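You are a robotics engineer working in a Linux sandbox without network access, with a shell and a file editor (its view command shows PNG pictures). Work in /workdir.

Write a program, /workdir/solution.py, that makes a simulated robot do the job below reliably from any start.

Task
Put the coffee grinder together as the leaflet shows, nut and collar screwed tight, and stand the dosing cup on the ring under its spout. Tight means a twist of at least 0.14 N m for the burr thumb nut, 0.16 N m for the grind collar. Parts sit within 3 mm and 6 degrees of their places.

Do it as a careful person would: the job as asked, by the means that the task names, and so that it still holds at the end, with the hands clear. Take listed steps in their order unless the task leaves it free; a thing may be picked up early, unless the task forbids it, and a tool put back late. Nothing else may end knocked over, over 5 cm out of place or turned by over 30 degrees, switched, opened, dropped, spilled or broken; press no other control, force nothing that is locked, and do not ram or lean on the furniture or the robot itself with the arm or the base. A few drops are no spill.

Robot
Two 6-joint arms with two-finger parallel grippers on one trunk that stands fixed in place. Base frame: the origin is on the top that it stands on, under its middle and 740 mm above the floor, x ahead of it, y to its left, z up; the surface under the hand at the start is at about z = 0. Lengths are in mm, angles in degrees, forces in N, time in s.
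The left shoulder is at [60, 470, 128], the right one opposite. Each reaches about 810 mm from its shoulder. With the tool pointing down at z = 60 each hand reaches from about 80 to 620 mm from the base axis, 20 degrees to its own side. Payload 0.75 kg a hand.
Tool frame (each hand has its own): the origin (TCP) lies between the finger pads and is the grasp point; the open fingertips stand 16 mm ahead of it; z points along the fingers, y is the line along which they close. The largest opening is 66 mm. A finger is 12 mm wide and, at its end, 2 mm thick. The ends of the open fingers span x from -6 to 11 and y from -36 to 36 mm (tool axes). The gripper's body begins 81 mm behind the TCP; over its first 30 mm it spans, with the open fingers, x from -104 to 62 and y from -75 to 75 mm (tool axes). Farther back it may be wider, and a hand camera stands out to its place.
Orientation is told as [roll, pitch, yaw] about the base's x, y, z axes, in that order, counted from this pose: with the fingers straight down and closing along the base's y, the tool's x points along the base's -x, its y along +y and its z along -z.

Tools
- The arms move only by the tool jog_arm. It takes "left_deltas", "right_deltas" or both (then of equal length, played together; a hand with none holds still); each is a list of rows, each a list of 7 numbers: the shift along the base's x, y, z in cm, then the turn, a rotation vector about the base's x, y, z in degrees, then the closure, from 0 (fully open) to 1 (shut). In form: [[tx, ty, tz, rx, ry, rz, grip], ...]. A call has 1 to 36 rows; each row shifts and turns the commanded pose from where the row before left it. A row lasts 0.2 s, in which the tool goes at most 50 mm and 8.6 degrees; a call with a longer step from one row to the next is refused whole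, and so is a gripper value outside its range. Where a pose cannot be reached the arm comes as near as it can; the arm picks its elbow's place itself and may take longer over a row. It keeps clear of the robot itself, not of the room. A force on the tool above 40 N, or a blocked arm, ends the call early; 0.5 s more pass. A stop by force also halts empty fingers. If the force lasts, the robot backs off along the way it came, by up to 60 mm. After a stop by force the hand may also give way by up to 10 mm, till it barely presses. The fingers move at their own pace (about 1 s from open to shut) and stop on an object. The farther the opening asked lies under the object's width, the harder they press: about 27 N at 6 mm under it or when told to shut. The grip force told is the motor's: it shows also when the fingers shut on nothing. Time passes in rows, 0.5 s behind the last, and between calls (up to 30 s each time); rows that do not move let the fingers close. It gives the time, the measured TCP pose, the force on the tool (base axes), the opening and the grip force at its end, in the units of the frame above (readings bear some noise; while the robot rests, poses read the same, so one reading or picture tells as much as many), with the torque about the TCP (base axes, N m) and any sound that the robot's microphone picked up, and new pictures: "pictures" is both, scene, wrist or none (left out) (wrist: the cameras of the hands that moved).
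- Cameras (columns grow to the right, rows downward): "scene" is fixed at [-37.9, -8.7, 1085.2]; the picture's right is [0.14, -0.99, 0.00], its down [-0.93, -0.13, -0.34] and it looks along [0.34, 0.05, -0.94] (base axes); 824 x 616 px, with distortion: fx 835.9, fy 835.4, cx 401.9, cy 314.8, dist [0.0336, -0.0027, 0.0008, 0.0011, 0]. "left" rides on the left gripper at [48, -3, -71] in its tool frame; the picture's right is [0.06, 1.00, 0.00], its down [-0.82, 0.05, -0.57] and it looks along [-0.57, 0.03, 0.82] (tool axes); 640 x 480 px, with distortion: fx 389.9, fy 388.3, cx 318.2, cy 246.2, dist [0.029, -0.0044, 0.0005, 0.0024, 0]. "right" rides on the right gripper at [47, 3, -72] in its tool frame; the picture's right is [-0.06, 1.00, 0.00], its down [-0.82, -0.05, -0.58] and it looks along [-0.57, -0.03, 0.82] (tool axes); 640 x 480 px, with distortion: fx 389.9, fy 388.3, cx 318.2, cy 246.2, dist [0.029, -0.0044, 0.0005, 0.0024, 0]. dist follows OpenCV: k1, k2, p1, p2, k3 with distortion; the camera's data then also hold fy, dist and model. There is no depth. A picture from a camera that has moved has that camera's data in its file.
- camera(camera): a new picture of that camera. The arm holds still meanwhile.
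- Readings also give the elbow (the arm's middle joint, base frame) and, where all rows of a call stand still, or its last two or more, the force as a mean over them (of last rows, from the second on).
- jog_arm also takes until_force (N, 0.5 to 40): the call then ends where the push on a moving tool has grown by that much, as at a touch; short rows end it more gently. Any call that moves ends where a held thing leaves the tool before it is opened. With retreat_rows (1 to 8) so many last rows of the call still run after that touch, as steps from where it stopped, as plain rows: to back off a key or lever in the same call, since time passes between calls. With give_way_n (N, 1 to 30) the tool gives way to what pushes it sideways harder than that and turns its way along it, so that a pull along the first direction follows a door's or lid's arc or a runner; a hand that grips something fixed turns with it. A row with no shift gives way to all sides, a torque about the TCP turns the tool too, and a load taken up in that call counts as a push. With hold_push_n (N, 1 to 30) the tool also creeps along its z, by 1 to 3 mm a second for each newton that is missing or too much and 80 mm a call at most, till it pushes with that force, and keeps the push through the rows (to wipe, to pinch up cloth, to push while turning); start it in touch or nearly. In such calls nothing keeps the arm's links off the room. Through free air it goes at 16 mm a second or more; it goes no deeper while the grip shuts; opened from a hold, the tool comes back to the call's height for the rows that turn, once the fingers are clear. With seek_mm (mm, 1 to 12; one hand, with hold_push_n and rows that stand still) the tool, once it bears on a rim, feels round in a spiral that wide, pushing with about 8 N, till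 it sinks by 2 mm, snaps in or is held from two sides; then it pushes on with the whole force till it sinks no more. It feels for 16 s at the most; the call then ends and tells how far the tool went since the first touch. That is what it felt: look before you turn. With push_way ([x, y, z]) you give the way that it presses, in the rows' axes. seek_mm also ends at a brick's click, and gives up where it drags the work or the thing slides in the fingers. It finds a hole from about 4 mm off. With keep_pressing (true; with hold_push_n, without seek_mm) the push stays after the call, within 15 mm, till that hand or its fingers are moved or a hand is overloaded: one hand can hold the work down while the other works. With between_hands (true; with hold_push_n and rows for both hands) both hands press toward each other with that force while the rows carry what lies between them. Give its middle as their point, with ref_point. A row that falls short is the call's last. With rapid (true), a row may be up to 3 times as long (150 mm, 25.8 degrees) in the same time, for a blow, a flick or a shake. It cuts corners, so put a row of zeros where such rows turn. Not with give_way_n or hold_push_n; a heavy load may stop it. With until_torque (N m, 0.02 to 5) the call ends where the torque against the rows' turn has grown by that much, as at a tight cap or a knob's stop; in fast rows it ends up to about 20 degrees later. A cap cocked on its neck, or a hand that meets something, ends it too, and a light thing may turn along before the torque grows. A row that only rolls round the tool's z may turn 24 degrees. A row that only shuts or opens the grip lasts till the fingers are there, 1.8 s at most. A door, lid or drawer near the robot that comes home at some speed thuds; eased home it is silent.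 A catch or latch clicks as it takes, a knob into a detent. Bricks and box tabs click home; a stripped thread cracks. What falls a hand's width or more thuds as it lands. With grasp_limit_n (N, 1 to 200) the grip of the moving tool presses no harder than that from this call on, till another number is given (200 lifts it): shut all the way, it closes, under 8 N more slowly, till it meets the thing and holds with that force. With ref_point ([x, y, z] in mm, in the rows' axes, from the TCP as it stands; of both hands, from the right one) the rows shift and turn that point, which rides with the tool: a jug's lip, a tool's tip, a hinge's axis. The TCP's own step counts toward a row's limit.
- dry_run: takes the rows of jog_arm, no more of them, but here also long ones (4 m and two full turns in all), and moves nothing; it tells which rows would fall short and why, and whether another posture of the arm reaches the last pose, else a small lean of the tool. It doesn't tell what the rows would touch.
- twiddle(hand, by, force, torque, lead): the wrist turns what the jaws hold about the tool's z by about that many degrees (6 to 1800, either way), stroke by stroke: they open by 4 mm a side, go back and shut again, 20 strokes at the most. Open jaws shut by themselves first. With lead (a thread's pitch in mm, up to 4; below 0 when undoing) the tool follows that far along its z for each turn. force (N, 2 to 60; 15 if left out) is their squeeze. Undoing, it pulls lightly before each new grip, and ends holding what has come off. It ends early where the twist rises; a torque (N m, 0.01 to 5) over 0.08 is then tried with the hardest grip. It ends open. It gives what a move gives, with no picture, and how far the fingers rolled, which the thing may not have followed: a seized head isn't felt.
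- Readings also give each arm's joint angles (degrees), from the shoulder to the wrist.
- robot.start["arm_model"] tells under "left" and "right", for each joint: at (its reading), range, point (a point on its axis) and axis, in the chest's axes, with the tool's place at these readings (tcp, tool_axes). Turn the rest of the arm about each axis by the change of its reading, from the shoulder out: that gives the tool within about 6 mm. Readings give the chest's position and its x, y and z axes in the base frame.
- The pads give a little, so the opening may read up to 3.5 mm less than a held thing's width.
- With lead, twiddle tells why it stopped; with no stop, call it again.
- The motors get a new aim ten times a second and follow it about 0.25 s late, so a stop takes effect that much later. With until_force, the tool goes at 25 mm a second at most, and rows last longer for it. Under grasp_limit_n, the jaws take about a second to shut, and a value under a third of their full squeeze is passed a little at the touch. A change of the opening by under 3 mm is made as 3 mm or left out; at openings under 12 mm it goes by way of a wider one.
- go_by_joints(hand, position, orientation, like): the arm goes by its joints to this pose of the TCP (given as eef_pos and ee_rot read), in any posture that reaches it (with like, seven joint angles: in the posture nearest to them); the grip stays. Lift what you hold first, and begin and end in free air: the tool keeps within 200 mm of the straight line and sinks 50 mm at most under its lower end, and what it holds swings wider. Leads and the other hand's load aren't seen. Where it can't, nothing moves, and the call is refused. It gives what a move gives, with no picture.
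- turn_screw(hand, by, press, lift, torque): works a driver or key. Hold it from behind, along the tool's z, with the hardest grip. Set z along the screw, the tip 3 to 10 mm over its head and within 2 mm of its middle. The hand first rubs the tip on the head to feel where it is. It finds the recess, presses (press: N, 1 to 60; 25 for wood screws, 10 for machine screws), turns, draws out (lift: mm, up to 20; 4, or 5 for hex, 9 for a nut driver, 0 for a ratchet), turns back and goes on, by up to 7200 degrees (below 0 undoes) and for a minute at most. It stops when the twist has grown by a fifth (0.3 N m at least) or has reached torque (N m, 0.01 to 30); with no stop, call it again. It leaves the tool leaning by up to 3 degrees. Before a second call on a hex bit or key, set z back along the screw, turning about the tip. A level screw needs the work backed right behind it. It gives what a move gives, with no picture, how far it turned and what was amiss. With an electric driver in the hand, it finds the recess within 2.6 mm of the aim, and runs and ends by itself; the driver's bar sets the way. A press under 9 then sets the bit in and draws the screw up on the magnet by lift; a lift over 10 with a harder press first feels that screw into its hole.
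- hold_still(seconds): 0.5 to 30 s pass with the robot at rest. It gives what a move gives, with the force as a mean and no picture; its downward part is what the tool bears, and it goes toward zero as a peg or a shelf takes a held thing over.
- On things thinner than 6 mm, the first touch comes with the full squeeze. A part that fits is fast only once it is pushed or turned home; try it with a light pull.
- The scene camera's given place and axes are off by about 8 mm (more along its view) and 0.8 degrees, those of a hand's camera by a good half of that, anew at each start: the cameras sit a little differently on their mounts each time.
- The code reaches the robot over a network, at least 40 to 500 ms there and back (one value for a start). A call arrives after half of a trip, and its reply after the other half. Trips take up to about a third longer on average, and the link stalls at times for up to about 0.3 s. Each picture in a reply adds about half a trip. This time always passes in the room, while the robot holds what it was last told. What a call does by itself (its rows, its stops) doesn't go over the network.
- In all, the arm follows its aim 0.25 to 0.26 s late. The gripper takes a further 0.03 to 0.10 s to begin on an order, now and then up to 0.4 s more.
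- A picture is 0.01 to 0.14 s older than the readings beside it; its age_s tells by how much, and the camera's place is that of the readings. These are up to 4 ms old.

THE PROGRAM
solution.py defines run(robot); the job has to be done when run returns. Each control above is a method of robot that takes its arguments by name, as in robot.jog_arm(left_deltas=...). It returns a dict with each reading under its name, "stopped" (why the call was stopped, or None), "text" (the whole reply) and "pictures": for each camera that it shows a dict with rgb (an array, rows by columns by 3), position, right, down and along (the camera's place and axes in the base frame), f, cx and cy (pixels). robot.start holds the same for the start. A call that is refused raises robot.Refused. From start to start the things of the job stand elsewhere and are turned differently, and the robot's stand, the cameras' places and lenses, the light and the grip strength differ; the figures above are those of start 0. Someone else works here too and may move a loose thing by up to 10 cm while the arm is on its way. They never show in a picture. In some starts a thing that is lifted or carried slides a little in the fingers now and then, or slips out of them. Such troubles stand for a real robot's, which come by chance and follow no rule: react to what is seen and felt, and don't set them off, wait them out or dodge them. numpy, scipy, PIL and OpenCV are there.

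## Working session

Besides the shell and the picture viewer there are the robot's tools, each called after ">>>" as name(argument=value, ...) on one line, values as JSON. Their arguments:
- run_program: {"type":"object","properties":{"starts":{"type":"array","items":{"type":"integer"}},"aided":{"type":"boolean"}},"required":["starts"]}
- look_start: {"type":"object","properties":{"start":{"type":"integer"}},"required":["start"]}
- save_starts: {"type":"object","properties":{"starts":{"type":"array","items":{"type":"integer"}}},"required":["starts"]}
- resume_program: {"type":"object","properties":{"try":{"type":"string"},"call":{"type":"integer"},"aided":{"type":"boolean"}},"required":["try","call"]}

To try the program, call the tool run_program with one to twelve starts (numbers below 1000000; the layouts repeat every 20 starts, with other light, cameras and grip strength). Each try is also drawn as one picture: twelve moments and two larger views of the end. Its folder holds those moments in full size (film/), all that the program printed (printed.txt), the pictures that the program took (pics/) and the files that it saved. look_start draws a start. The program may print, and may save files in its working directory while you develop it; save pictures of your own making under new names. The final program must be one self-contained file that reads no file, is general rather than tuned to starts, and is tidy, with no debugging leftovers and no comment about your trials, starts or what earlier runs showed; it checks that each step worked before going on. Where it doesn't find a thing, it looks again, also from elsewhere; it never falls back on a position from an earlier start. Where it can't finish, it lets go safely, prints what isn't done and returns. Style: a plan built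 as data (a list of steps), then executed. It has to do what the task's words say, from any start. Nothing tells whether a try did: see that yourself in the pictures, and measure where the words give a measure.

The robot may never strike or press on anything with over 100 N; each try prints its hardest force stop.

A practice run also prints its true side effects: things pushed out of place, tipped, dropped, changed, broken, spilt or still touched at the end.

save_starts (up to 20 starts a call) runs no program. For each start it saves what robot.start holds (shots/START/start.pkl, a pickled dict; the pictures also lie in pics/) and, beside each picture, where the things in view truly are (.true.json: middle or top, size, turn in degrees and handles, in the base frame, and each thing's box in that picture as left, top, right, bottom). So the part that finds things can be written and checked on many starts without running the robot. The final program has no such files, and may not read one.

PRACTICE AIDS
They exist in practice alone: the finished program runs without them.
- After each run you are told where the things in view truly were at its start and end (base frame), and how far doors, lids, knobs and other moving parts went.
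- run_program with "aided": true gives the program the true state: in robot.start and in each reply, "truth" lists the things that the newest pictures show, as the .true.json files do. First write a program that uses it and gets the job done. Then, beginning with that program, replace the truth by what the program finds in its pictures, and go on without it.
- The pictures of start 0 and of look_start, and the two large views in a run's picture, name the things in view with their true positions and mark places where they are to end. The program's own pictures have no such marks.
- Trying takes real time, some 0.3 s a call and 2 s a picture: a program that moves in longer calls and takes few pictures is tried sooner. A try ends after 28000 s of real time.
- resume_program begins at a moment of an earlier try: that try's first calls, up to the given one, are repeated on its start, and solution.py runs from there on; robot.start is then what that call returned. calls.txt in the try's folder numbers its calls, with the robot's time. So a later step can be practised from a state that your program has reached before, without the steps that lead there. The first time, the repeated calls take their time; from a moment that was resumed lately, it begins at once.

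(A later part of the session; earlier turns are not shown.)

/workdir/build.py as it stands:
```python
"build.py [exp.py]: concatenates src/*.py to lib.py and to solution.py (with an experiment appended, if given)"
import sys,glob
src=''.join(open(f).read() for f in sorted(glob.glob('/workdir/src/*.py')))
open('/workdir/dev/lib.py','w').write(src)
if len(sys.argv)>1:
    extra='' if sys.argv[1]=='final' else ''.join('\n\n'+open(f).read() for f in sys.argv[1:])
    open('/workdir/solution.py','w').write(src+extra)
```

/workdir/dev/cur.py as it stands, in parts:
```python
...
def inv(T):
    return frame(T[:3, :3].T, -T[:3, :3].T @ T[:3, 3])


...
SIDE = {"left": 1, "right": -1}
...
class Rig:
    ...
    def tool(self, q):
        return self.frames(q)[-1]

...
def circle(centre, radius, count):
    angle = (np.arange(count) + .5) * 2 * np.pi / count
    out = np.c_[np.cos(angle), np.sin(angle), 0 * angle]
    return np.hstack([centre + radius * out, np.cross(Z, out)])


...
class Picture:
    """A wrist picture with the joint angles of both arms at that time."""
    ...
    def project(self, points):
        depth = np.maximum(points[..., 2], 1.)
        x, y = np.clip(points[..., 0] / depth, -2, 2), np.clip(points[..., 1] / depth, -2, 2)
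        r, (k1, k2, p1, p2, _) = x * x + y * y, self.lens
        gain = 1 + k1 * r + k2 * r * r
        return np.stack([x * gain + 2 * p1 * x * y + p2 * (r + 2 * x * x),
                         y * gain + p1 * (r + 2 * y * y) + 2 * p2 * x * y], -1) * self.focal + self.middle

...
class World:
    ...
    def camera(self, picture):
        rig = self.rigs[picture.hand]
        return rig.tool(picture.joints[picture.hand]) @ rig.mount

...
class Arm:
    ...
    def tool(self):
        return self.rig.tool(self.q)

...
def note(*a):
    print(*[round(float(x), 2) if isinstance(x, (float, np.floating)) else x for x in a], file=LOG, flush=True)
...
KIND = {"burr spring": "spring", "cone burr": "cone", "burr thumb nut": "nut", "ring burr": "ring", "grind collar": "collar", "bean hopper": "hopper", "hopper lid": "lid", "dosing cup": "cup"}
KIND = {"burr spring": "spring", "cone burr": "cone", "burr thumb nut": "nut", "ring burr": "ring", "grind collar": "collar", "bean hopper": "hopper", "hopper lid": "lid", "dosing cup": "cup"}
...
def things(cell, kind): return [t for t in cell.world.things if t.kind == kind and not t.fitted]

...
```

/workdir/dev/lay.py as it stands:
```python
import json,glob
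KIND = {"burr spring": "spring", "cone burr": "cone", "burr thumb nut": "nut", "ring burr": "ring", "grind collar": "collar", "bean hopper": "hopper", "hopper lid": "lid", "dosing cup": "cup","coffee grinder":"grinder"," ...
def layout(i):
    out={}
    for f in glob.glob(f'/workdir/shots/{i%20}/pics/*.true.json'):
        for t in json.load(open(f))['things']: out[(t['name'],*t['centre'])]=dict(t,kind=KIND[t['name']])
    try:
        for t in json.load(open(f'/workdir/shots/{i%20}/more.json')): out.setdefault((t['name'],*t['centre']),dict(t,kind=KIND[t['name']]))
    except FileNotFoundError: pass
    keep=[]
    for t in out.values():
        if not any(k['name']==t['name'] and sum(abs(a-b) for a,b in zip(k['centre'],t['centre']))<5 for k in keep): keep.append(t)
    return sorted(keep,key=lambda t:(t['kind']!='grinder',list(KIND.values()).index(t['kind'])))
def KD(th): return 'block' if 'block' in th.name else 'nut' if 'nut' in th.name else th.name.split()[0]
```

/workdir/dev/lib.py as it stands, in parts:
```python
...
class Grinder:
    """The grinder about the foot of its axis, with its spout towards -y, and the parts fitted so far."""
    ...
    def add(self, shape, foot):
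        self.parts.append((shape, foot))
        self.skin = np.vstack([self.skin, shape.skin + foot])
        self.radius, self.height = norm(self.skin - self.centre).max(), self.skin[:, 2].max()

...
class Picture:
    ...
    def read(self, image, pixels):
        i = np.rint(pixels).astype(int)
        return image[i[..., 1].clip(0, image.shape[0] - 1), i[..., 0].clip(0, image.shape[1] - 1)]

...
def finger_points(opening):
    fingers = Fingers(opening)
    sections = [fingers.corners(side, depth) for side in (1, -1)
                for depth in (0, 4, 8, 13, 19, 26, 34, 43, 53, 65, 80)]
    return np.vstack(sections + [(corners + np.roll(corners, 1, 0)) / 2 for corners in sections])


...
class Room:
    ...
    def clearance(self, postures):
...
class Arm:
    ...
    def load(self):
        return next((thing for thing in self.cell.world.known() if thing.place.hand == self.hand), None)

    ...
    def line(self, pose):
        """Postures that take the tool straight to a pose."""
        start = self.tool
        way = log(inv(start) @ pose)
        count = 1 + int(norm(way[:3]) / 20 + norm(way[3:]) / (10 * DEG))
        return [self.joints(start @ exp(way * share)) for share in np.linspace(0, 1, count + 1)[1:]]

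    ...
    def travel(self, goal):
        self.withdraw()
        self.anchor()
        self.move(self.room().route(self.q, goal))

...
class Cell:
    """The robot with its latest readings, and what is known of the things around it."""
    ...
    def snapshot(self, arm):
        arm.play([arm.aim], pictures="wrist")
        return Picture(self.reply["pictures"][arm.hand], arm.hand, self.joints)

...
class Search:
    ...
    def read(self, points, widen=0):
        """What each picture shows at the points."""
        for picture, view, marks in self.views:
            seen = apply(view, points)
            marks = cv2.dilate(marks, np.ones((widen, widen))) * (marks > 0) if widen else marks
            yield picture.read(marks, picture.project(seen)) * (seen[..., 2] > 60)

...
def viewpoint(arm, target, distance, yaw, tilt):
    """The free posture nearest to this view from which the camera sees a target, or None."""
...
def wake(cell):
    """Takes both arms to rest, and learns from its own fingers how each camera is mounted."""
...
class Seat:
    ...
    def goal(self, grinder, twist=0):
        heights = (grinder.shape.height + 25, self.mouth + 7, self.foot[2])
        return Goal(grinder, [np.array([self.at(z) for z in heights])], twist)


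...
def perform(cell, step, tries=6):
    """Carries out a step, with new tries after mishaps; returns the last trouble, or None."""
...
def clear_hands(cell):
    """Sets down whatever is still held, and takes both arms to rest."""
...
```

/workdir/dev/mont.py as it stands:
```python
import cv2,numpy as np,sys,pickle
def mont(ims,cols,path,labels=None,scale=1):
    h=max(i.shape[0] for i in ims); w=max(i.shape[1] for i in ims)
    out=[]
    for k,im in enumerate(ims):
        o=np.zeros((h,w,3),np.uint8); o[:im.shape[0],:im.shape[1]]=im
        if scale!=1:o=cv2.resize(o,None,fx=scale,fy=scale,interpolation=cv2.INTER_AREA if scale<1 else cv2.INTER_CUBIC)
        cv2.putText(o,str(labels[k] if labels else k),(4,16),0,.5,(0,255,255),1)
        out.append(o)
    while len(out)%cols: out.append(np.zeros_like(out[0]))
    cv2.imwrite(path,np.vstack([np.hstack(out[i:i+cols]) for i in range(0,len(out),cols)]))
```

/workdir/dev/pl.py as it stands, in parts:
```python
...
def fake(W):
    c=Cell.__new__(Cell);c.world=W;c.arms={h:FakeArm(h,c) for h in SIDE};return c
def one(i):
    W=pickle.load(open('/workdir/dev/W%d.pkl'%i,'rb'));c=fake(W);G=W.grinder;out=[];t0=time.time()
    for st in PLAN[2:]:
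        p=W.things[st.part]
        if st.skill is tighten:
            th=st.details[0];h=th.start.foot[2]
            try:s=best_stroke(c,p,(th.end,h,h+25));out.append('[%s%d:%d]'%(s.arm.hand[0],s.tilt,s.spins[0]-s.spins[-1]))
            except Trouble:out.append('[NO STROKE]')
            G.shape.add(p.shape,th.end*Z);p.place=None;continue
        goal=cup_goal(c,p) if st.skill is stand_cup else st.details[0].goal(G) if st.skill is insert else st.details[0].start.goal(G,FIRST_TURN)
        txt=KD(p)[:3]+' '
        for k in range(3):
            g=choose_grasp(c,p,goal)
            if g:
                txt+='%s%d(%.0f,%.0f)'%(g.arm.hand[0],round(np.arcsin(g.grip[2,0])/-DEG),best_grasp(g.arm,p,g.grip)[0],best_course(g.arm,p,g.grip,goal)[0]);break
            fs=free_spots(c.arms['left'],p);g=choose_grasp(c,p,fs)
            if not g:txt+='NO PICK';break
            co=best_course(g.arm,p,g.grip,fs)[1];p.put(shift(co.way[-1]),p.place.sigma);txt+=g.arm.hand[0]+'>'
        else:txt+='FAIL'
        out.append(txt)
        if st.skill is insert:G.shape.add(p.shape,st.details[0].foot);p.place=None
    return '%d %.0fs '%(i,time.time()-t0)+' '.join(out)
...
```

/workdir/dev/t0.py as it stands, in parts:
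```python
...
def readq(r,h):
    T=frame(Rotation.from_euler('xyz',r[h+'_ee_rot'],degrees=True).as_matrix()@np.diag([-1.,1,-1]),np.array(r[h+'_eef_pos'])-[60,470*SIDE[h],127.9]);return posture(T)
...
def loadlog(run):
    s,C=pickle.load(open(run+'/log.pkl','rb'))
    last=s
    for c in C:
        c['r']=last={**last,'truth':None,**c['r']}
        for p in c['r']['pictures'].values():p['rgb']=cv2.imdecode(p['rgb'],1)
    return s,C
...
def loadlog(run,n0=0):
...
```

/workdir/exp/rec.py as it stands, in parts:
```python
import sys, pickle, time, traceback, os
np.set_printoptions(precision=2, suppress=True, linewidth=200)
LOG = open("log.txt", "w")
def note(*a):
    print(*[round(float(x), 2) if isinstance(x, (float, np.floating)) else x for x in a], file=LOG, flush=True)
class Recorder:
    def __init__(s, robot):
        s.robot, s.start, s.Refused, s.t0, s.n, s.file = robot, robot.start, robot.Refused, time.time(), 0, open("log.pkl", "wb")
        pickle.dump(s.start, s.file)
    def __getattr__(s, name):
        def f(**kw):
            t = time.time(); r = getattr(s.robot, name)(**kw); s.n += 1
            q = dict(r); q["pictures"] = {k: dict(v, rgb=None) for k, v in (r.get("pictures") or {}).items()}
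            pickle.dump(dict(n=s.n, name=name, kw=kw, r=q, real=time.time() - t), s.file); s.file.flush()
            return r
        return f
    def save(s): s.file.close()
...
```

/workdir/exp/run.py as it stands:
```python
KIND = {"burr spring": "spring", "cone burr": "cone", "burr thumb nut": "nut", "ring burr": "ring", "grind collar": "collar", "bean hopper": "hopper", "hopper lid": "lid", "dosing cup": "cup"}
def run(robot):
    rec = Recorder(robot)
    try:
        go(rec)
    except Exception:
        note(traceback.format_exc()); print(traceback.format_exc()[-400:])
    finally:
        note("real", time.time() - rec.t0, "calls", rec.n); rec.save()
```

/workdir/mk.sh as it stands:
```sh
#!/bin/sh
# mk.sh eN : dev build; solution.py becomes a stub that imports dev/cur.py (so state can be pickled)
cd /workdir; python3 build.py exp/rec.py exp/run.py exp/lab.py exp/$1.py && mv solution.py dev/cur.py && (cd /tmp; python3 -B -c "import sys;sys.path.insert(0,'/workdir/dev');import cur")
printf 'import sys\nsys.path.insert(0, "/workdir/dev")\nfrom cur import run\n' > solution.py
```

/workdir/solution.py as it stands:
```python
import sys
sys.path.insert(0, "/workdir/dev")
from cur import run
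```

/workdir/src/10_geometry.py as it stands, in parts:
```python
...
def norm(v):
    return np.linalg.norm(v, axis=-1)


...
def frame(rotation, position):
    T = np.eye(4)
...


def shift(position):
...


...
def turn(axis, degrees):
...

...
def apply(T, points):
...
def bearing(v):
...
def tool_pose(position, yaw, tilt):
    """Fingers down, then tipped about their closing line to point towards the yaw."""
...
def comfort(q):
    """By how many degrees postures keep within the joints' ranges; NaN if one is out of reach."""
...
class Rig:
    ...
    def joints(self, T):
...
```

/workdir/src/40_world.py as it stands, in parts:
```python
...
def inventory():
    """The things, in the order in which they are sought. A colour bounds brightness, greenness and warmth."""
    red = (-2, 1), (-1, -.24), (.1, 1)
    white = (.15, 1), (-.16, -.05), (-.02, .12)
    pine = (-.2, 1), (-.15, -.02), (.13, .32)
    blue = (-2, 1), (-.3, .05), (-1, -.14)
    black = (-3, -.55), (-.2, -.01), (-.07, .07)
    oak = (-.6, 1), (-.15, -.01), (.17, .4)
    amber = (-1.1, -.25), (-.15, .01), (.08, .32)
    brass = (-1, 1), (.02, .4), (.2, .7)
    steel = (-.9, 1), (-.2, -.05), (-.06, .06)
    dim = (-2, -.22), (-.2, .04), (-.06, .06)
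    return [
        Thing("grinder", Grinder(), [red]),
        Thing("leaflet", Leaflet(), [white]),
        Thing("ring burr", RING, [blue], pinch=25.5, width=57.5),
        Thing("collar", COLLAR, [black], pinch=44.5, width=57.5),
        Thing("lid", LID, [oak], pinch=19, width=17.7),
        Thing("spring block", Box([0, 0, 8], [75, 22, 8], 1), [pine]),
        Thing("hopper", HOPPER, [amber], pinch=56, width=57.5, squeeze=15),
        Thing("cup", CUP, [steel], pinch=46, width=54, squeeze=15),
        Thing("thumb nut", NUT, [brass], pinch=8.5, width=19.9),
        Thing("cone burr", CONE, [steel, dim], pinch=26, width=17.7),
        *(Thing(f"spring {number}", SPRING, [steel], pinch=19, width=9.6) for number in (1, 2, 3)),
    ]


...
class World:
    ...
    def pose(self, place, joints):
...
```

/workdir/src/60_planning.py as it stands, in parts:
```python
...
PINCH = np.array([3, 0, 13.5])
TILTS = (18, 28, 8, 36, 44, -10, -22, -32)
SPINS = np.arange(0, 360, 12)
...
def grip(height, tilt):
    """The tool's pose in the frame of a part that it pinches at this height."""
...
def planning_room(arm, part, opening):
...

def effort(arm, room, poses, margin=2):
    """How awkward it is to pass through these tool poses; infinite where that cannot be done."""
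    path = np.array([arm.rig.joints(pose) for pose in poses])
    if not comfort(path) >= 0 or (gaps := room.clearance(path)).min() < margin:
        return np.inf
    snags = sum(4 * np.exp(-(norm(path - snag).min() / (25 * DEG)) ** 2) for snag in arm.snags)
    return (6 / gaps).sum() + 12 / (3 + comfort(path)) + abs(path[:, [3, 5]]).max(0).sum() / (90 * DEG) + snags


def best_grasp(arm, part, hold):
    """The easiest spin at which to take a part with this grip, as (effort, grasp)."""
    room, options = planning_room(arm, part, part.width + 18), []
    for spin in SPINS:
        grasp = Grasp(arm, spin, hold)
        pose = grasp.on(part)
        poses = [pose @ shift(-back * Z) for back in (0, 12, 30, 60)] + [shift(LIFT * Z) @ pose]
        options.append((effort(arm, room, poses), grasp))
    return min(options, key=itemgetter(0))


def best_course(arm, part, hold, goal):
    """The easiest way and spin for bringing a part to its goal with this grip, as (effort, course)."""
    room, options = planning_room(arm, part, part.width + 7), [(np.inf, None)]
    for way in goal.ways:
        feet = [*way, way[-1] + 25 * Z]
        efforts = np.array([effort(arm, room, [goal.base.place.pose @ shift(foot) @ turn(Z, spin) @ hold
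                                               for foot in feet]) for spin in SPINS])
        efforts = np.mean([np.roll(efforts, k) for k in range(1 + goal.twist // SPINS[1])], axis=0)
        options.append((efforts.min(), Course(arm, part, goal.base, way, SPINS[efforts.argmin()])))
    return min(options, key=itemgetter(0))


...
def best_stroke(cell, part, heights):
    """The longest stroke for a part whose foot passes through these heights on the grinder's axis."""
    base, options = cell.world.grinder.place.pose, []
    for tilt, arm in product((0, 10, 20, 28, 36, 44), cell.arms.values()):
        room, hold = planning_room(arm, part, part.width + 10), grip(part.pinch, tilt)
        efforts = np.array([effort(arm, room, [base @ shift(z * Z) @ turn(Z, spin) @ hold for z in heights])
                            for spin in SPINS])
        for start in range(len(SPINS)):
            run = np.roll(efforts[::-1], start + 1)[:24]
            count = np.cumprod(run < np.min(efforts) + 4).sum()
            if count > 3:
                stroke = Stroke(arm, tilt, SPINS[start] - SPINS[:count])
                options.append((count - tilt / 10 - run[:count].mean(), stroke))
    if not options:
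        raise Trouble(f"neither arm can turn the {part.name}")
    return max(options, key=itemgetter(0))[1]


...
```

```bash
cd /workdir && python3 - <<'EOF'
def sub(path, old, new, count=1):
    s=open(path).read(); assert s.count(old)>=1, (path, old); open(path,'w').write(s.replace(old,new,count))
sub('src/40_world.py',"pinch=19, width=9.6","pinch=20, width=9.6")
p='src/60_planning.py'
sub(p,"def effort(arm, room, poses, margin=2):","def effort(arm, room, poses):")
sub(p,".min() < margin:",".min() < 1:")
sub(p,"return (6 / gaps).sum()","return (8 / (gaps + 1)).sum()")
sub(p,"TILTS = (18, 28, 8, 36, 44, -10, -22, -32)","TILTS = (18, 28, 8, 36, 44, 52, -10, -22, -32)")
sub(p,"(0, 10, 20, 28, 36, 44)","(0, 10, 20, 28, 36, 44, 52)")
sub(p,'''    for way in goal.ways:
        feet = [*way, way[-1] + 25 * Z]
        efforts = np.array([effort(arm, room, [goal.base.place.pose @ shift(foot) @ turn(Z, spin) @ hold
                                               for foot in feet]) for spin in SPINS])
        efforts = np.mean([np.roll(efforts, k) for k in range(1 + goal.twist // SPINS[1])], axis=0)
''','''    for way in goal.ways:
        ending = efforts_round(arm, room, goal.base, [way[-1], way[-1] + 25 * Z], hold)
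        efforts = np.mean([np.roll(ending, k) for k in range(1 + goal.twist // SPINS[1])], axis=0)
        if np.isfinite(efforts).any():
            efforts = (efforts + efforts_round(arm, room, goal.base, way, hold)) / 2
''')
sub(p,'''def best_grasp(''','''def efforts_round(arm, room, base, feet, hold):
    """The effort, at each spin, of taking a held part's foot through these points of a base's frame."""
    return np.array([effort(arm, room, [base.place.pose @ shift(foot) @ turn(Z, spin) @ hold for foot in feet])
                     for spin in SPINS])


def best_grasp(''')
sub(p,'''    base, options = cell.world.grinder.place.pose, []
''','''    options = []
''')
sub(p,'''        room, hold = planning_room(arm, part, part.width + 10), grip(part.pinch, tilt)
        efforts = np.array([effort(arm, room, [base @ shift(z * Z) @ turn(Z, spin) @ hold for z in heights])
                            for spin in SPINS])
''','''        room = planning_room(arm, part, part.width + 10)
        efforts = efforts_round(arm, room, cell.world.grinder, np.outer(heights, Z), grip(part.pinch, tilt))
''')
EOF
python3 build.py; cd dev; sed -i "s/c=fake(W);/c=fake(W);[setattr(t,'pinch',u.pinch) for t,u in zip(W.things.values(),inventory())];/" pl.py; OMP_NUM_THREADS=1 python3 pl.py; python3 - <<'EOF'
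from t0 import *
for i in (30,33,34,37):
    W=pickle.load(open('W%d.pkl'%i,'rb'));G=W.grinder.place.pose
    print(i,G[:2,3],bearing(-G[:3,1]),apply(G,Grinder.RING),[norm((apply(G,Grinder.RING)-r.shoulder)[:2]).round() for r in W.rigs.values()],W.wall,[(t.name[:8],t.place.pose[:2,3].round().tolist()) for t in W.things.values() if 'spring' in t.name or 'leaf' in t.name])
EOF
```

```text
20 18s spr l18(2,5) spr l18(2,3) spr l28(3,5) con r18(2,4) nut l18(4,4) [r0:276] rin l18(4,2) col r18(2,2) [r0:276] hop r18(2,1) lid r18(2,2) cup r28(2,4)
21 20s spr l18(2,3) spr l18(3,3) spr l18(3,3) con l18(2,4) nut l18(4,2) [l0:276] rin l18(4,2) col r28(2,2) [l10:156] hop r28(2,1) lid r28(3,2) cup r28(3,3)
22 21s spr l18(2,4) spr r18(3,4) spr l18(2,4) con l18(2,4) nut l8(4,2) [l20:168] rin l18(2,2) col r18(2,2) [l20:156] hop r18(1,1) lid r28(4,1) cup r28(2,4)
23 20s spr r18(3,3) spr r18(5,3) spr l18(2,4) con l28(2,4) nut r18(6,2) [r0:276] rin l28(3,2) col r18(1,2) [r0:276] hop r18(1,1) lid r18(3,1) cup r28(3,4)
24 17s spr l18(3,3) spr l8(2,3) spr l18(2,3) con r18(2,4) nut l18(6,2) [l0:276] rin l18(4,2) col r18(1,2) [l0:276] hop r18(2,1) lid r18(2,3) cup l28(3,3)
25 15s spr l18(2,4) spr l18(4,3) spr l18(3,4) con l18(3,4) nut l18(4,2) [l0:276] rin l18(2,2) col r36(3,2) [l0:276] hop r28(2,2) lid r36(3,2) cup r28(2,4)
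26 12s spr l36(3,5) spr l18(2,4) spr l28(2,4) con l28(5,4) nut r28(4,2) [r0:276] rin l28(3,3) col r18(2,2) [r0:276] hop r18(3,1) lid r18(2,2) cup l36(2,3)
27 17s spr r36(3,6) spr l8(2,3) spr l18(2,4) con l36(4,4) nut l18(4,2) [l0:276] rin l8(2,2) col l28(1,2) [l0:276] hop r44(3,1) lid r44(4,2) cup r36(2,3)
28 20s spr l18(2,4) spr l18(3,3) spr l18(2,4) con l18(4,4) nut l18(5,2) [l0:276] rin l8(2,2) col l44(3,2) [l0:276] hop r44(3,1) lid l28(2,1) cup r36(2,3)
29 20s spr l18(2,3) spr l18(3,3) spr l18(2,3) con l18(2,4) nut l18(4,2) [r0:276] rin l18(2,2) col r18(1,2) [r0:276] hop r18(3,1) lid r18(2,1) cup r36(3,4)
30 14s spr NO PICK spr r36(3,5) spr l18(3,4) con l18(2,4) nut l18(4,2) [l28:156] rin l18(2,2) col r44(3,3) [l28:144] hop l36(1,1) lid l36(3,1) cup r28(2,3)
31 18s spr l28(4,4) spr l18(2,3) spr l18(4,3) con l18(2,4) nut l18(5,2) [l0:276] rin l18(2,2) col l44(2,2) [l0:276] hop r44(3,1) lid l18(3,1) cup l28(3,4)
32 19s spr l18(2,4) spr l18(2,3) spr l18(3,4) con l28(5,3) nut l18(4,2) [l0:276] rin l18(2,2) col r28(2,2) [l0:276] hop l18(3,1) lid l18(3,1) cup r28(2,5)
33 23s spr l28(3,5) spr l44(4,6) spr l36(3,5) con l36(3,4) nut r44(7,3) [r52:120] rin r36(2,2) col r52(3,3) [r44:96] hop r36(3,2) lid r44(4,2) cup r>r>r>FAIL
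34 14s spr r44(4,5) spr l>r18(2,6) spr r28(2,5) con l52(4,4) nut r18(3,4) [r36:132] rin l52(4,3) col r28(2,2) [r36:132] hop r28(2,1) lid r28(2,2) cup l52(3,5)
35 21s spr l36(3,6) spr r28(2,4) spr l52(4,6) con r28(2,4) nut r18(7,2) [r0:276] rin r28(2,2) col r18(1,2) [r0:276] hop r18(1,1) lid r18(3,1) cup r28(3,4)
36 16s spr l28(2,4) spr l28(3,4) spr l18(5,3) con l18(2,4) nut l18(3,2) [l0:276] rin l18(2,2) col r52(3,3) [l0:276] hop r44(3,1) lid r44(3,2) cup r28(2,3)
37 13s spr l28(3,4) spr r18(2,3) spr l36(4,5) con l28(3,4) nut r44(5,3) [r36:108] rin l28(3,3) col r36(3,3) [r36:108] hop r28(2,2) lid r36(3,2) cup r28(1,3)
38 19s spr l18(2,3) spr l18(2,3) spr l18(2,3) con l18(3,4) nut l18(3,2) [l0:276] rin l18(4,2) col r28(1,2) [l0:276] hop r18(1,1) lid r18(2,2) cup l28(2,4)
39 21s spr l18(2,4) spr l28(4,4) spr l28(5,5) con l18(3,4) nut l18(4,2) [l0:276] rin l18(2,2) col l36(3,2) [l0:276] hop r36(3,1) lid r36(3,2) cup r28(2,4)
30 [392.53  45.21] -179.85025997092302 [299.19  44.98  10.31] [np.float64(488.0), np.float64(568.0)] 780 [('leaflet', [566.0, 364.0]), ('spring b', [423.0, 271.0]), ('spring 1', [543.0, 60.0]), ('spring 2', [393.0, -60.0]), ('spring 3', [350.0, 164.0])]
33 [470.1  -15.95] -18.142000433138293 [558.8  -45.02  10.01] [np.float64(717.0), np.float64(655.0)] 770 [('leaflet', [550.0, 311.0]), ('spring b', [416.0, 222.0]), ('spring 1', [231.0, 231.0]), ('spring 2', [250.0, 297.0]), ('spring 3', [321.0, 185.0])]
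34 [468.73 -94.49] 40.286147621337115 [539.92 -34.14  10.04] [np.float64(696.0), np.float64(648.0)] 780 [('leaflet', [555.0, 344.0]), ('spring b', [423.0, 223.0]), ('spring 1', [354.0, 192.0]), ('spring 2', [504.0, 283.0]), ('spring 3', [295.0, 127.0])]
37 [422.99 -15.36] -77.84125896188445 [ 442.63 -106.59   10.28] [np.float64(692.0), np.float64(528.0)] 775 [('leaflet', [518.0, 346.0]), ('spring b', [416.0, 223.0]), ('spring 1', [352.0, 221.0]), ('spring 2', [260.0, 101.0]), ('spring 3', [462.0, 164.0])]
```

```bash
cd /workdir/dev && cat > bf.py <<'EOF'
from pl import *
W=pickle.load(open('W30.pkl','rb'));c=fake(W);p=W.things['spring 1'];print(W.things['leaflet'].place.pose)
for h,arm in c.arms.items():
  room=planning_room(arm,p,20);res=[]
  for tilt in range(-40,66,4):
    for spin in range(0,360,4):
        q=arm.rig.joints(p.place.pose@turn(Z,spin)@grip(20,tilt))
        if comfort(q)>-8:res.append((round(room.clearance(q)[0],1),round(comfort(q)),tilt,spin))
  print(h,np.array(sorted(res)[::-1][:6]).tolist(),np.array(sorted([r for r in res if r[1]>=0])[::-1][:8]).tolist())
W=pickle.load(open('W33.pkl','rb'));c=fake(W);p=W.things['cup'];G=W.grinder
for n,z in (('collar',137),('hopper',176.6),('lid',237.4)):G.shape.add(W.things[n].shape,z*Z)
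for t in W.things.values():
    if t.width and t is not p:t.place=None
for h,arm in c.arms.items():
 for pinch in (30,38,46):
  room=planning_room(arm,p,61);res=[]
  for tilt in range(-40,80,4):
    for spin in range(0,360,4):
        q=arm.rig.joints(G.place.pose@shift(Grinder.RING)@turn(Z,spin)@grip(pinch,tilt))
        if comfort(q)>-8:res.append((round(room.clearance(q)[0],1),round(comfort(q)),tilt,spin))
  print(h,pinch,np.array(sorted(res)[::-1][:3]).tolist(),np.array(sorted([r for r in res if r[1]>=0])[::-1][:6]).tolist())
EOF
OMP_NUM_THREADS=1 python3 bf.py
```

```text
[[  0.87  -0.02   0.5  565.59]
 [  0.02   1.     0.01 364.01]
 [ -0.5   -0.     0.87   3.25]
 [  0.     0.     0.     1.  ]]
left [[-1.7, -1.0, 24.0, 264.0], [-2.9, 5.0, 28.0, 264.0], [-2.9, -7.0, 28.0, 256.0], [-2.9, -7.0, 24.0, 260.0], [-3.1, -5.0, 20.0, 268.0], [-3.2, 4.0, 24.0, 268.0]] [[-2.9, 5.0, 28.0, 264.0], [-3.2, 4.0, 24.0, 268.0], [-4.2, 7.0, 24.0, 272.0], [-5.0, 13.0, 28.0, 272.0], [-5.4, 3.0, -20.0, 92.0], [-5.6, 10.0, 28.0, 268.0], [-5.8, 14.0, 28.0, 276.0], [-6.0, 6.0, -20.0, 96.0]]
right [[-8.1, -2.0, 56.0, 84.0], [-9.9, -7.0, 60.0, 88.0], [-11.0, 0.0, 60.0, 84.0], [-11.3, 1.0, 52.0, 80.0], [-12.1, 2.0, 56.0, 80.0], [-12.8, 3.0, 60.0, 80.0]] [[-11.0, 0.0, 60.0, 84.0], [-11.3, 1.0, 52.0, 80.0], [-12.1, 2.0, 56.0, 80.0], [-12.8, 3.0, 60.0, 80.0], [-15.6, 5.0, 56.0, 76.0], [-15.9, 4.0, 52.0, 76.0], [-16.7, 6.0, 60.0, 76.0], [-17.7, 0.0, 48.0, 76.0]]
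left 30 [[-29.4, -8.0, 68.0, 196.0], [-30.9, -2.0, 76.0, 200.0], [-31.2, -3.0, 60.0, 200.0]] [[-33.7, 2.0, 76.0, 204.0], [-34.1, 3.0, 64.0, 204.0], [-34.4, 0.0, 68.0, 200.0], [-35.7, 3.0, 60.0, 204.0], [-36.2, 3.0, 68.0, 204.0], [-36.5, 3.0, 72.0, 204.0]]
left 38 [[-28.6, 0.0, 64.0, 200.0], [-29.2, 0.0, 68.0, 200.0], [-29.2, -8.0, 68.0, 196.0]] [[-28.6, 0.0, 64.0, 200.0], [-29.2, 0.0, 68.0, 200.0], [-31.3, 0.0, 72.0, 200.0], [-32.5, 4.0, 68.0, 204.0], [-32.6, 4.0, 72.0, 204.0], [-33.5, 4.0, 64.0, 204.0]]
left 46 [[-27.4, -8.0, 68.0, 196.0], [-27.8, -5.0, 72.0, 196.0], [-28.6, 1.0, 64.0, 200.0]] [[-28.6, 1.0, 64.0, 200.0], [-29.1, 1.0, 68.0, 200.0], [-29.6, 1.0, 72.0, 200.0], [-30.1, 0.0, 76.0, 200.0], [-32.4, 5.0, 72.0, 204.0], [-32.4, 4.0, 76.0, 204.0]]
right 30 [[6.5, 1.0, 68.0, 28.0], [6.5, -7.0, 68.0, 32.0], [6.2, 1.0, 64.0, 28.0]] [[6.5, 1.0, 68.0, 28.0], [6.2, 1.0, 64.0, 28.0], [4.8, 2.0, 60.0, 28.0], [3.9, 5.0, 68.0, 24.0], [3.6, 1.0, 56.0, 28.0], [2.7, 6.0, 64.0, 24.0]]
right 38 [[8.7, -7.0, 68.0, 32.0], [8.1, -6.0, 72.0, 32.0], [7.9, 0.0, 72.0, 28.0]] [[7.9, 0.0, 72.0, 28.0], [7.3, 1.0, 68.0, 28.0], [6.2, 2.0, 64.0, 28.0], [5.2, 5.0, 72.0, 24.0], [4.8, 2.0, 60.0, 28.0], [3.9, 6.0, 68.0, 24.0]]
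right 46 [[9.0, -6.0, 76.0, 32.0], [8.8, -6.0, 72.0, 32.0], [8.7, -7.0, 68.0, 32.0]] [[8.1, 0.0, 76.0, 28.0], [7.9, 1.0, 72.0, 28.0], [7.3, 2.0, 68.0, 28.0], [6.2, 3.0, 64.0, 28.0], [5.9, 5.0, 76.0, 24.0], [5.2, 6.0, 72.0, 24.0]]
```

>>> look_start(start=10)

```text
t: 0.0
left_eef_pos: [287.7, 42.4, 268.5]
left_ee_rot: [0.6, 0.3, 0.0]
left_force: [0.6, 0.5, -1.0]
left_ft_torque: [0.0, -0.02, -0.02]
left_width: 66.0
left_gripper_force: 0.0
left_joint angles: [62.0, 32.5, 0.0, 34.2, 0.0, 114.0, 61.9]
left_elbow: [159.0, 282.9, 348.9]
right_eef_pos: [340.4, -242.6, 269.9]
right_ee_rot: [-0.3, 0.5, 0.1]
right_force: [-0.3, -0.1, -0.8]
right_ft_torque: [-0.01, 0.03, 0.03]
right_width: 66.0
right_gripper_force: 0.0
right_joint angles: [39.0, 1.3, 0.0, 80.5, 0.2, 98.8, 38.8]
right_elbow: [112.0, -427.9, 427.0]
chest position: [0.0, -0.0, 128.1]
chest axes: [[1.0, 0.0, 0.0], [0.0, 1.0, 0.0], [0.0, 0.0, 1.0]]
pictures: runs/027_start10/pics/000_scene.png, runs/027_start10/pics/000_right.png, runs/027_start10/pics/000_left.png
```

View /workdir/runs/027_start10/pics/000_scene.png

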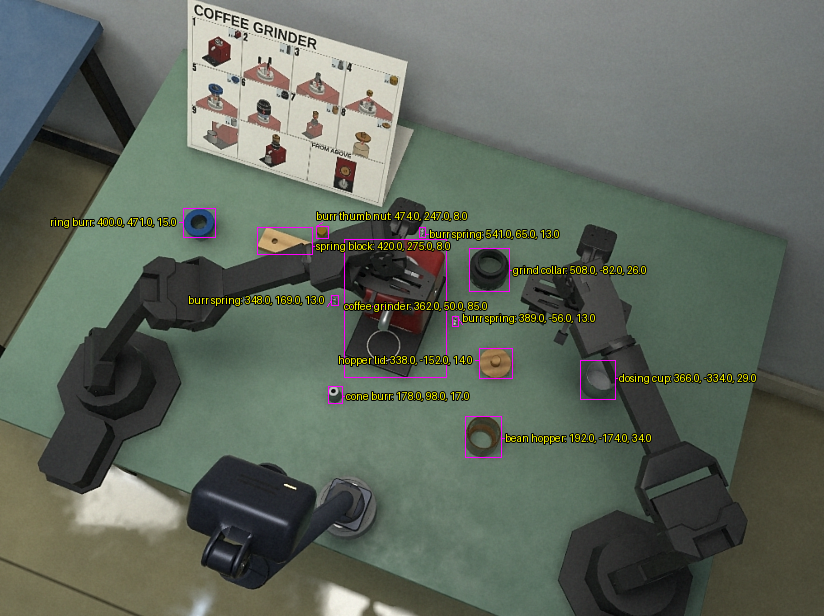

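```bash
cd /workdir && mkdir -p exp_old && mv exp/e*.py exp/lab.py exp_old/ && cat > exp/lab.py <<'EOF'
def KD(th): return 'block' if 'block' in th.name else 'nut' if 'nut' in th.name else th.name.split()[0]
def gpose(t): return shift([*t['centre'][:2], 0]) @ turn(Z, t['yaw']) @ shift([0, 29, 0])
def truth(cell, thing):
    T = [t for t in cell.reply.get('truth') or [] if KIND.get(t['name']) == KD(thing)]
    if not T or not thing.place: return ''
    c = apply(cell.world.pose(thing.place, cell.joints), thing.shape.centre); t = min(T, key=lambda t: norm(c - t['centre']))
    g = [t for t in cell.reply['truth'] if t['name'] == 'coffee grinder']; G = cell.world.grinder.place
    if g and G and norm(c - G.pose[:3, 3]) < 330:
        return 'T: inG true %s est %s tilt %s yaw %s' % (apply(inv(gpose(g[-1])), t['centre']).round(1), apply(inv(G.pose), c).round(1), t['tilt'], t.get('yaw'))
    return 'T: est-true %s tilt %s yaw %s' % ((c - t['centre']).round(1), t['tilt'], t.get('yaw'))
def keep(cell, name):
    r, cell.robot = cell.robot, None; reply = cell.reply; cell.reply = {**reply, 'pictures': {}}
    pickle.dump(cell, open(name + '.pkl', 'wb')); cell.robot, cell.reply = r, reply; note('KEPT', name, 'call', r.n + getattr(cell, 'n0', 0), 't', cell.reply['t'])
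def restore(rec, path, n0=0):
    cell = pickle.load(open('/workdir/runs/' + path + '.pkl', 'rb')); cell.robot = rec; cell.reply = {**cell.reply, **rec.start}; cell.n0 = n0
    return cell
def execute(cell, first=0, last=99):
    for number, step in list(enumerate(PLAN))[first:last]:
        trouble = perform(cell, step)
        if trouble:
            print("Not done", step.task, trouble); break
        keep(cell, 's%d' % (number + 1))
    else: print("done")
    clear_hands(cell)
EOF
cat > exp/g1.py <<'EOF'
def go(rec):
    cell = Cell(rec); wake(cell); L, R = cell.arms['left'], cell.arms['right']
    target = np.array([300, -120, 360.])
    for k, yaw in enumerate((-90, -45, 0, 45, 90, 135, 180)):
        R.travel(R.joints(tool_pose(target - 110 * Z, yaw + 15, 0)))
        if k == 0: L.travel(viewpoint(L, target, 300, bearing(target - L.rig.shoulder), 55))
        cell.snapshot(L)
    for yaw, tilt in ((90, 80), (110, 70)):
        R.travel(R.joints(tool_pose(target + [0, 70, 0], yaw, tilt))); cell.snapshot(L)
    keep(cell, 'g')
EOF
./mk.sh g1
```

```text
(no output)
```

>>> run_program(starts=[0], aided=true)

```text
start 0: the program ran to its end; ended at 50 s after 31 calls; force stops 0; side effects: none; picture: runs/028_start0/film.png
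truly, at the start (base frame, mm): coffee grinder middle [281.0, -39.0, 85.0], turned -88.0 degrees; burr spring middle [383.0, 88.0, 13.0], turned 110.0 degrees; burr spring middle [274.0, 100.0, 13.0], turned 157.0 degrees; burr spring middle [310.0, 175.0, 13.0], turned 147.0 degrees; cone burr middle [140.0, 113.0, 17.0], turned 33.0 degrees; ring burr middle [229.0, 424.0, 15.0], turned -87.0 degrees; bean hopper middle [499.0, -72.0, 34.0], turned 159.0 degrees; hopper lid middle [399.0, -363.0, 14.0], turned 127.0 degrees; dosing cup middle [483.0, -216.0, 29.0], turned 134.0 degrees; burr thumb nut middle [245.0, 135.0, 8.0], turned -128.0 degrees; grind collar middle [274.0, -246.0, 26.0], turned -84.0 degrees; spring block middle [370.0, 225.0, 8.0], turned -90.0 degrees; grinder leaflet middle [567.0, 273.0, 133.0], turned -100.0 degrees
truly, at the end (base frame, mm): coffee grinder middle [281.0, -39.0, 85.0], turned -88.0 degrees; burr spring middle [383.0, 88.0, 13.0], turned 110.0 degrees; burr spring middle [310.0, 175.0, 13.0], turned 147.0 degrees; cone burr middle [140.0, 113.0, 17.0], turned 33.0 degrees; ring burr middle [229.0, 424.0, 15.0], turned -87.0 degrees; bean hopper middle [499.0, -72.0, 34.0], turned 159.0 degrees; hopper lid middle [399.0, -363.0, 14.0], turned 127.0 degrees; dosing cup middle [483.0, -216.0, 29.0], turned 134.0 degrees; burr thumb nut middle [245.0, 135.0, 8.0], turned -128.0 degrees; grind collar middle [274.0, -246.0, 26.0], turned -84.0 degrees; spring block middle [370.0, 225.0, 8.0], turned -90.0 degrees
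```

```bash
cd /workdir/dev && cat > hb.py <<'EOF'
from t0 import *
import cur
cell=pickle.load(open('/workdir/runs/028_start0/g.pkl','rb'));W=cell.world
s,C=loadlog('028');R=[c['r'] for c in C if 'left' in c['r']['pictures']][2:]
BOX=eval(sys.argv[1]);ims=[]
for r in [R[int(k)] for k in sys.argv[2].split(',')]:
    pic=Picture(r['pictures']['left'],'left',{k:readq(r,k) for k in SIDE});V=inv(W.camera(pic));T=V@W.rigs['right'].tool(pic.joints['right'])
    im=np.ascontiguousarray((255*(np.clip(pic.rgb[...,::-1]/170.,0,1))**.6).astype(np.uint8))
    for b,col in zip(BOX,[(0,0,255),(0,255,0),(255,0,0),(255,0,255),(0,255,255),(255,255,0)]):
        P=np.array(list(product(*b)),float);uv=pic.project(apply(T,P))
        for i in range(8):
            for j in range(i):
                if bin(i^j).count('1')==1:cv2.line(im,tuple(np.int32(uv[i]).tolist()),tuple(np.int32(uv[j]).tolist()),col,1,cv2.LINE_AA)
    for u in pic.project(apply(T,finger_points(66))):cv2.circle(im,tuple(np.int32(u).tolist()),1,(0,200,255),-1)
    ims.append(im[::-1,::-1][20:,70:570].copy())
mont(ims,3,'/workdir/pics/a.png')
EOF
python3 hb.py "[((-104,62),(-75,75),(-81,-111))]" 0,2,4,6,7,8
```

```text
(no output)
```

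View /workdir/pics/a.png

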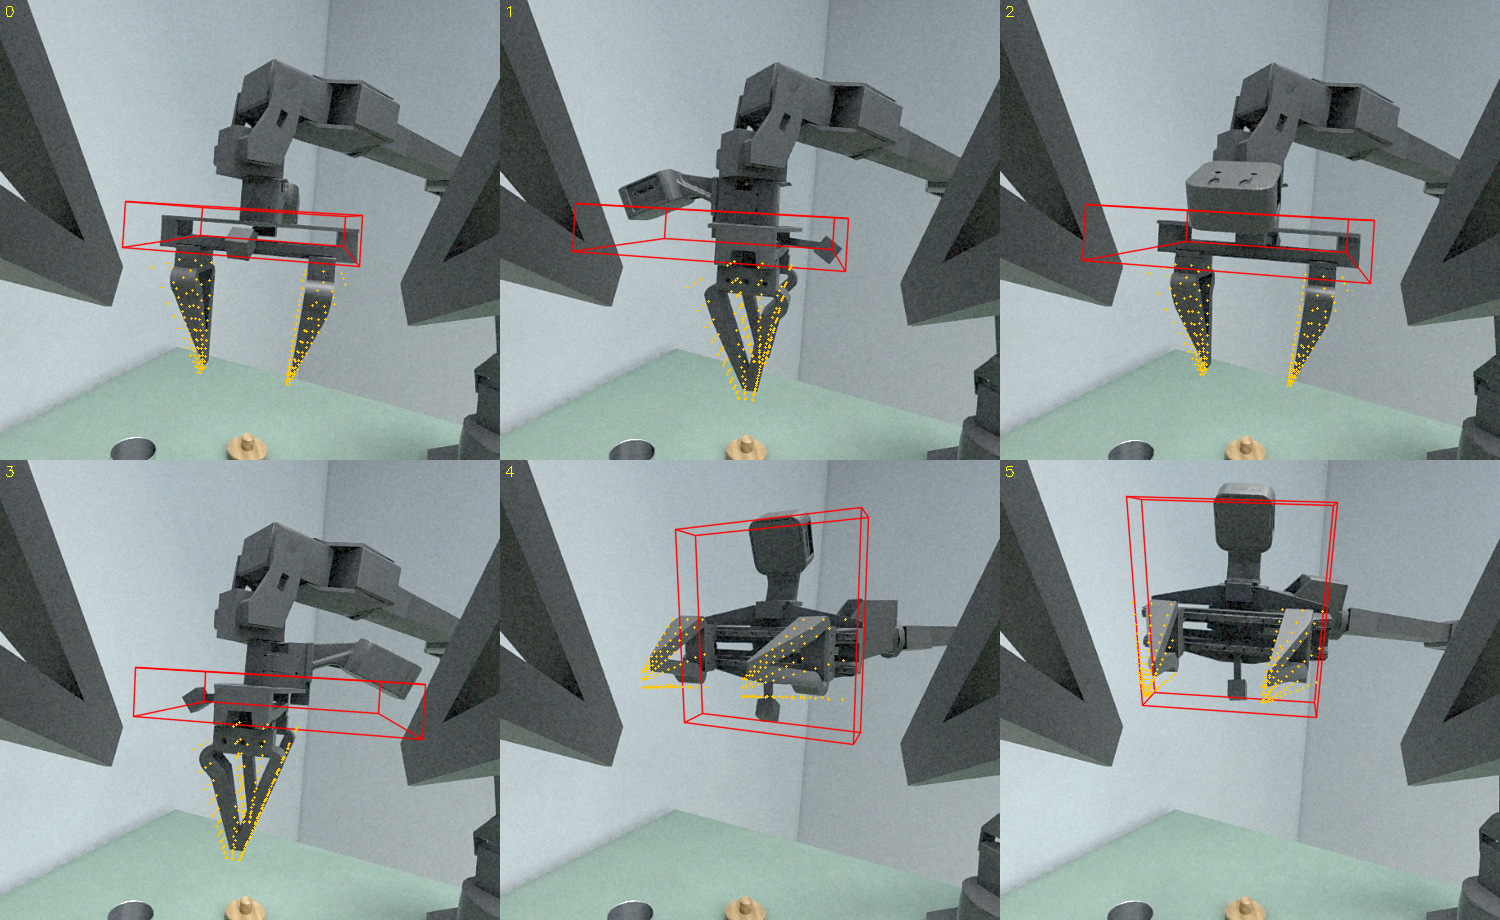

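```bash
cd /workdir/dev && python3 hb.py "[((-32,30),(-75,75),(-81,-110)),((-104,-30),(-23,23),(-99,-145)),((28,64),(-10,10),(-79,-102)),((-38,32),(-35,35),(-110,-225))]" 0,1,2,6,7,8
```

```text
(no output)
```

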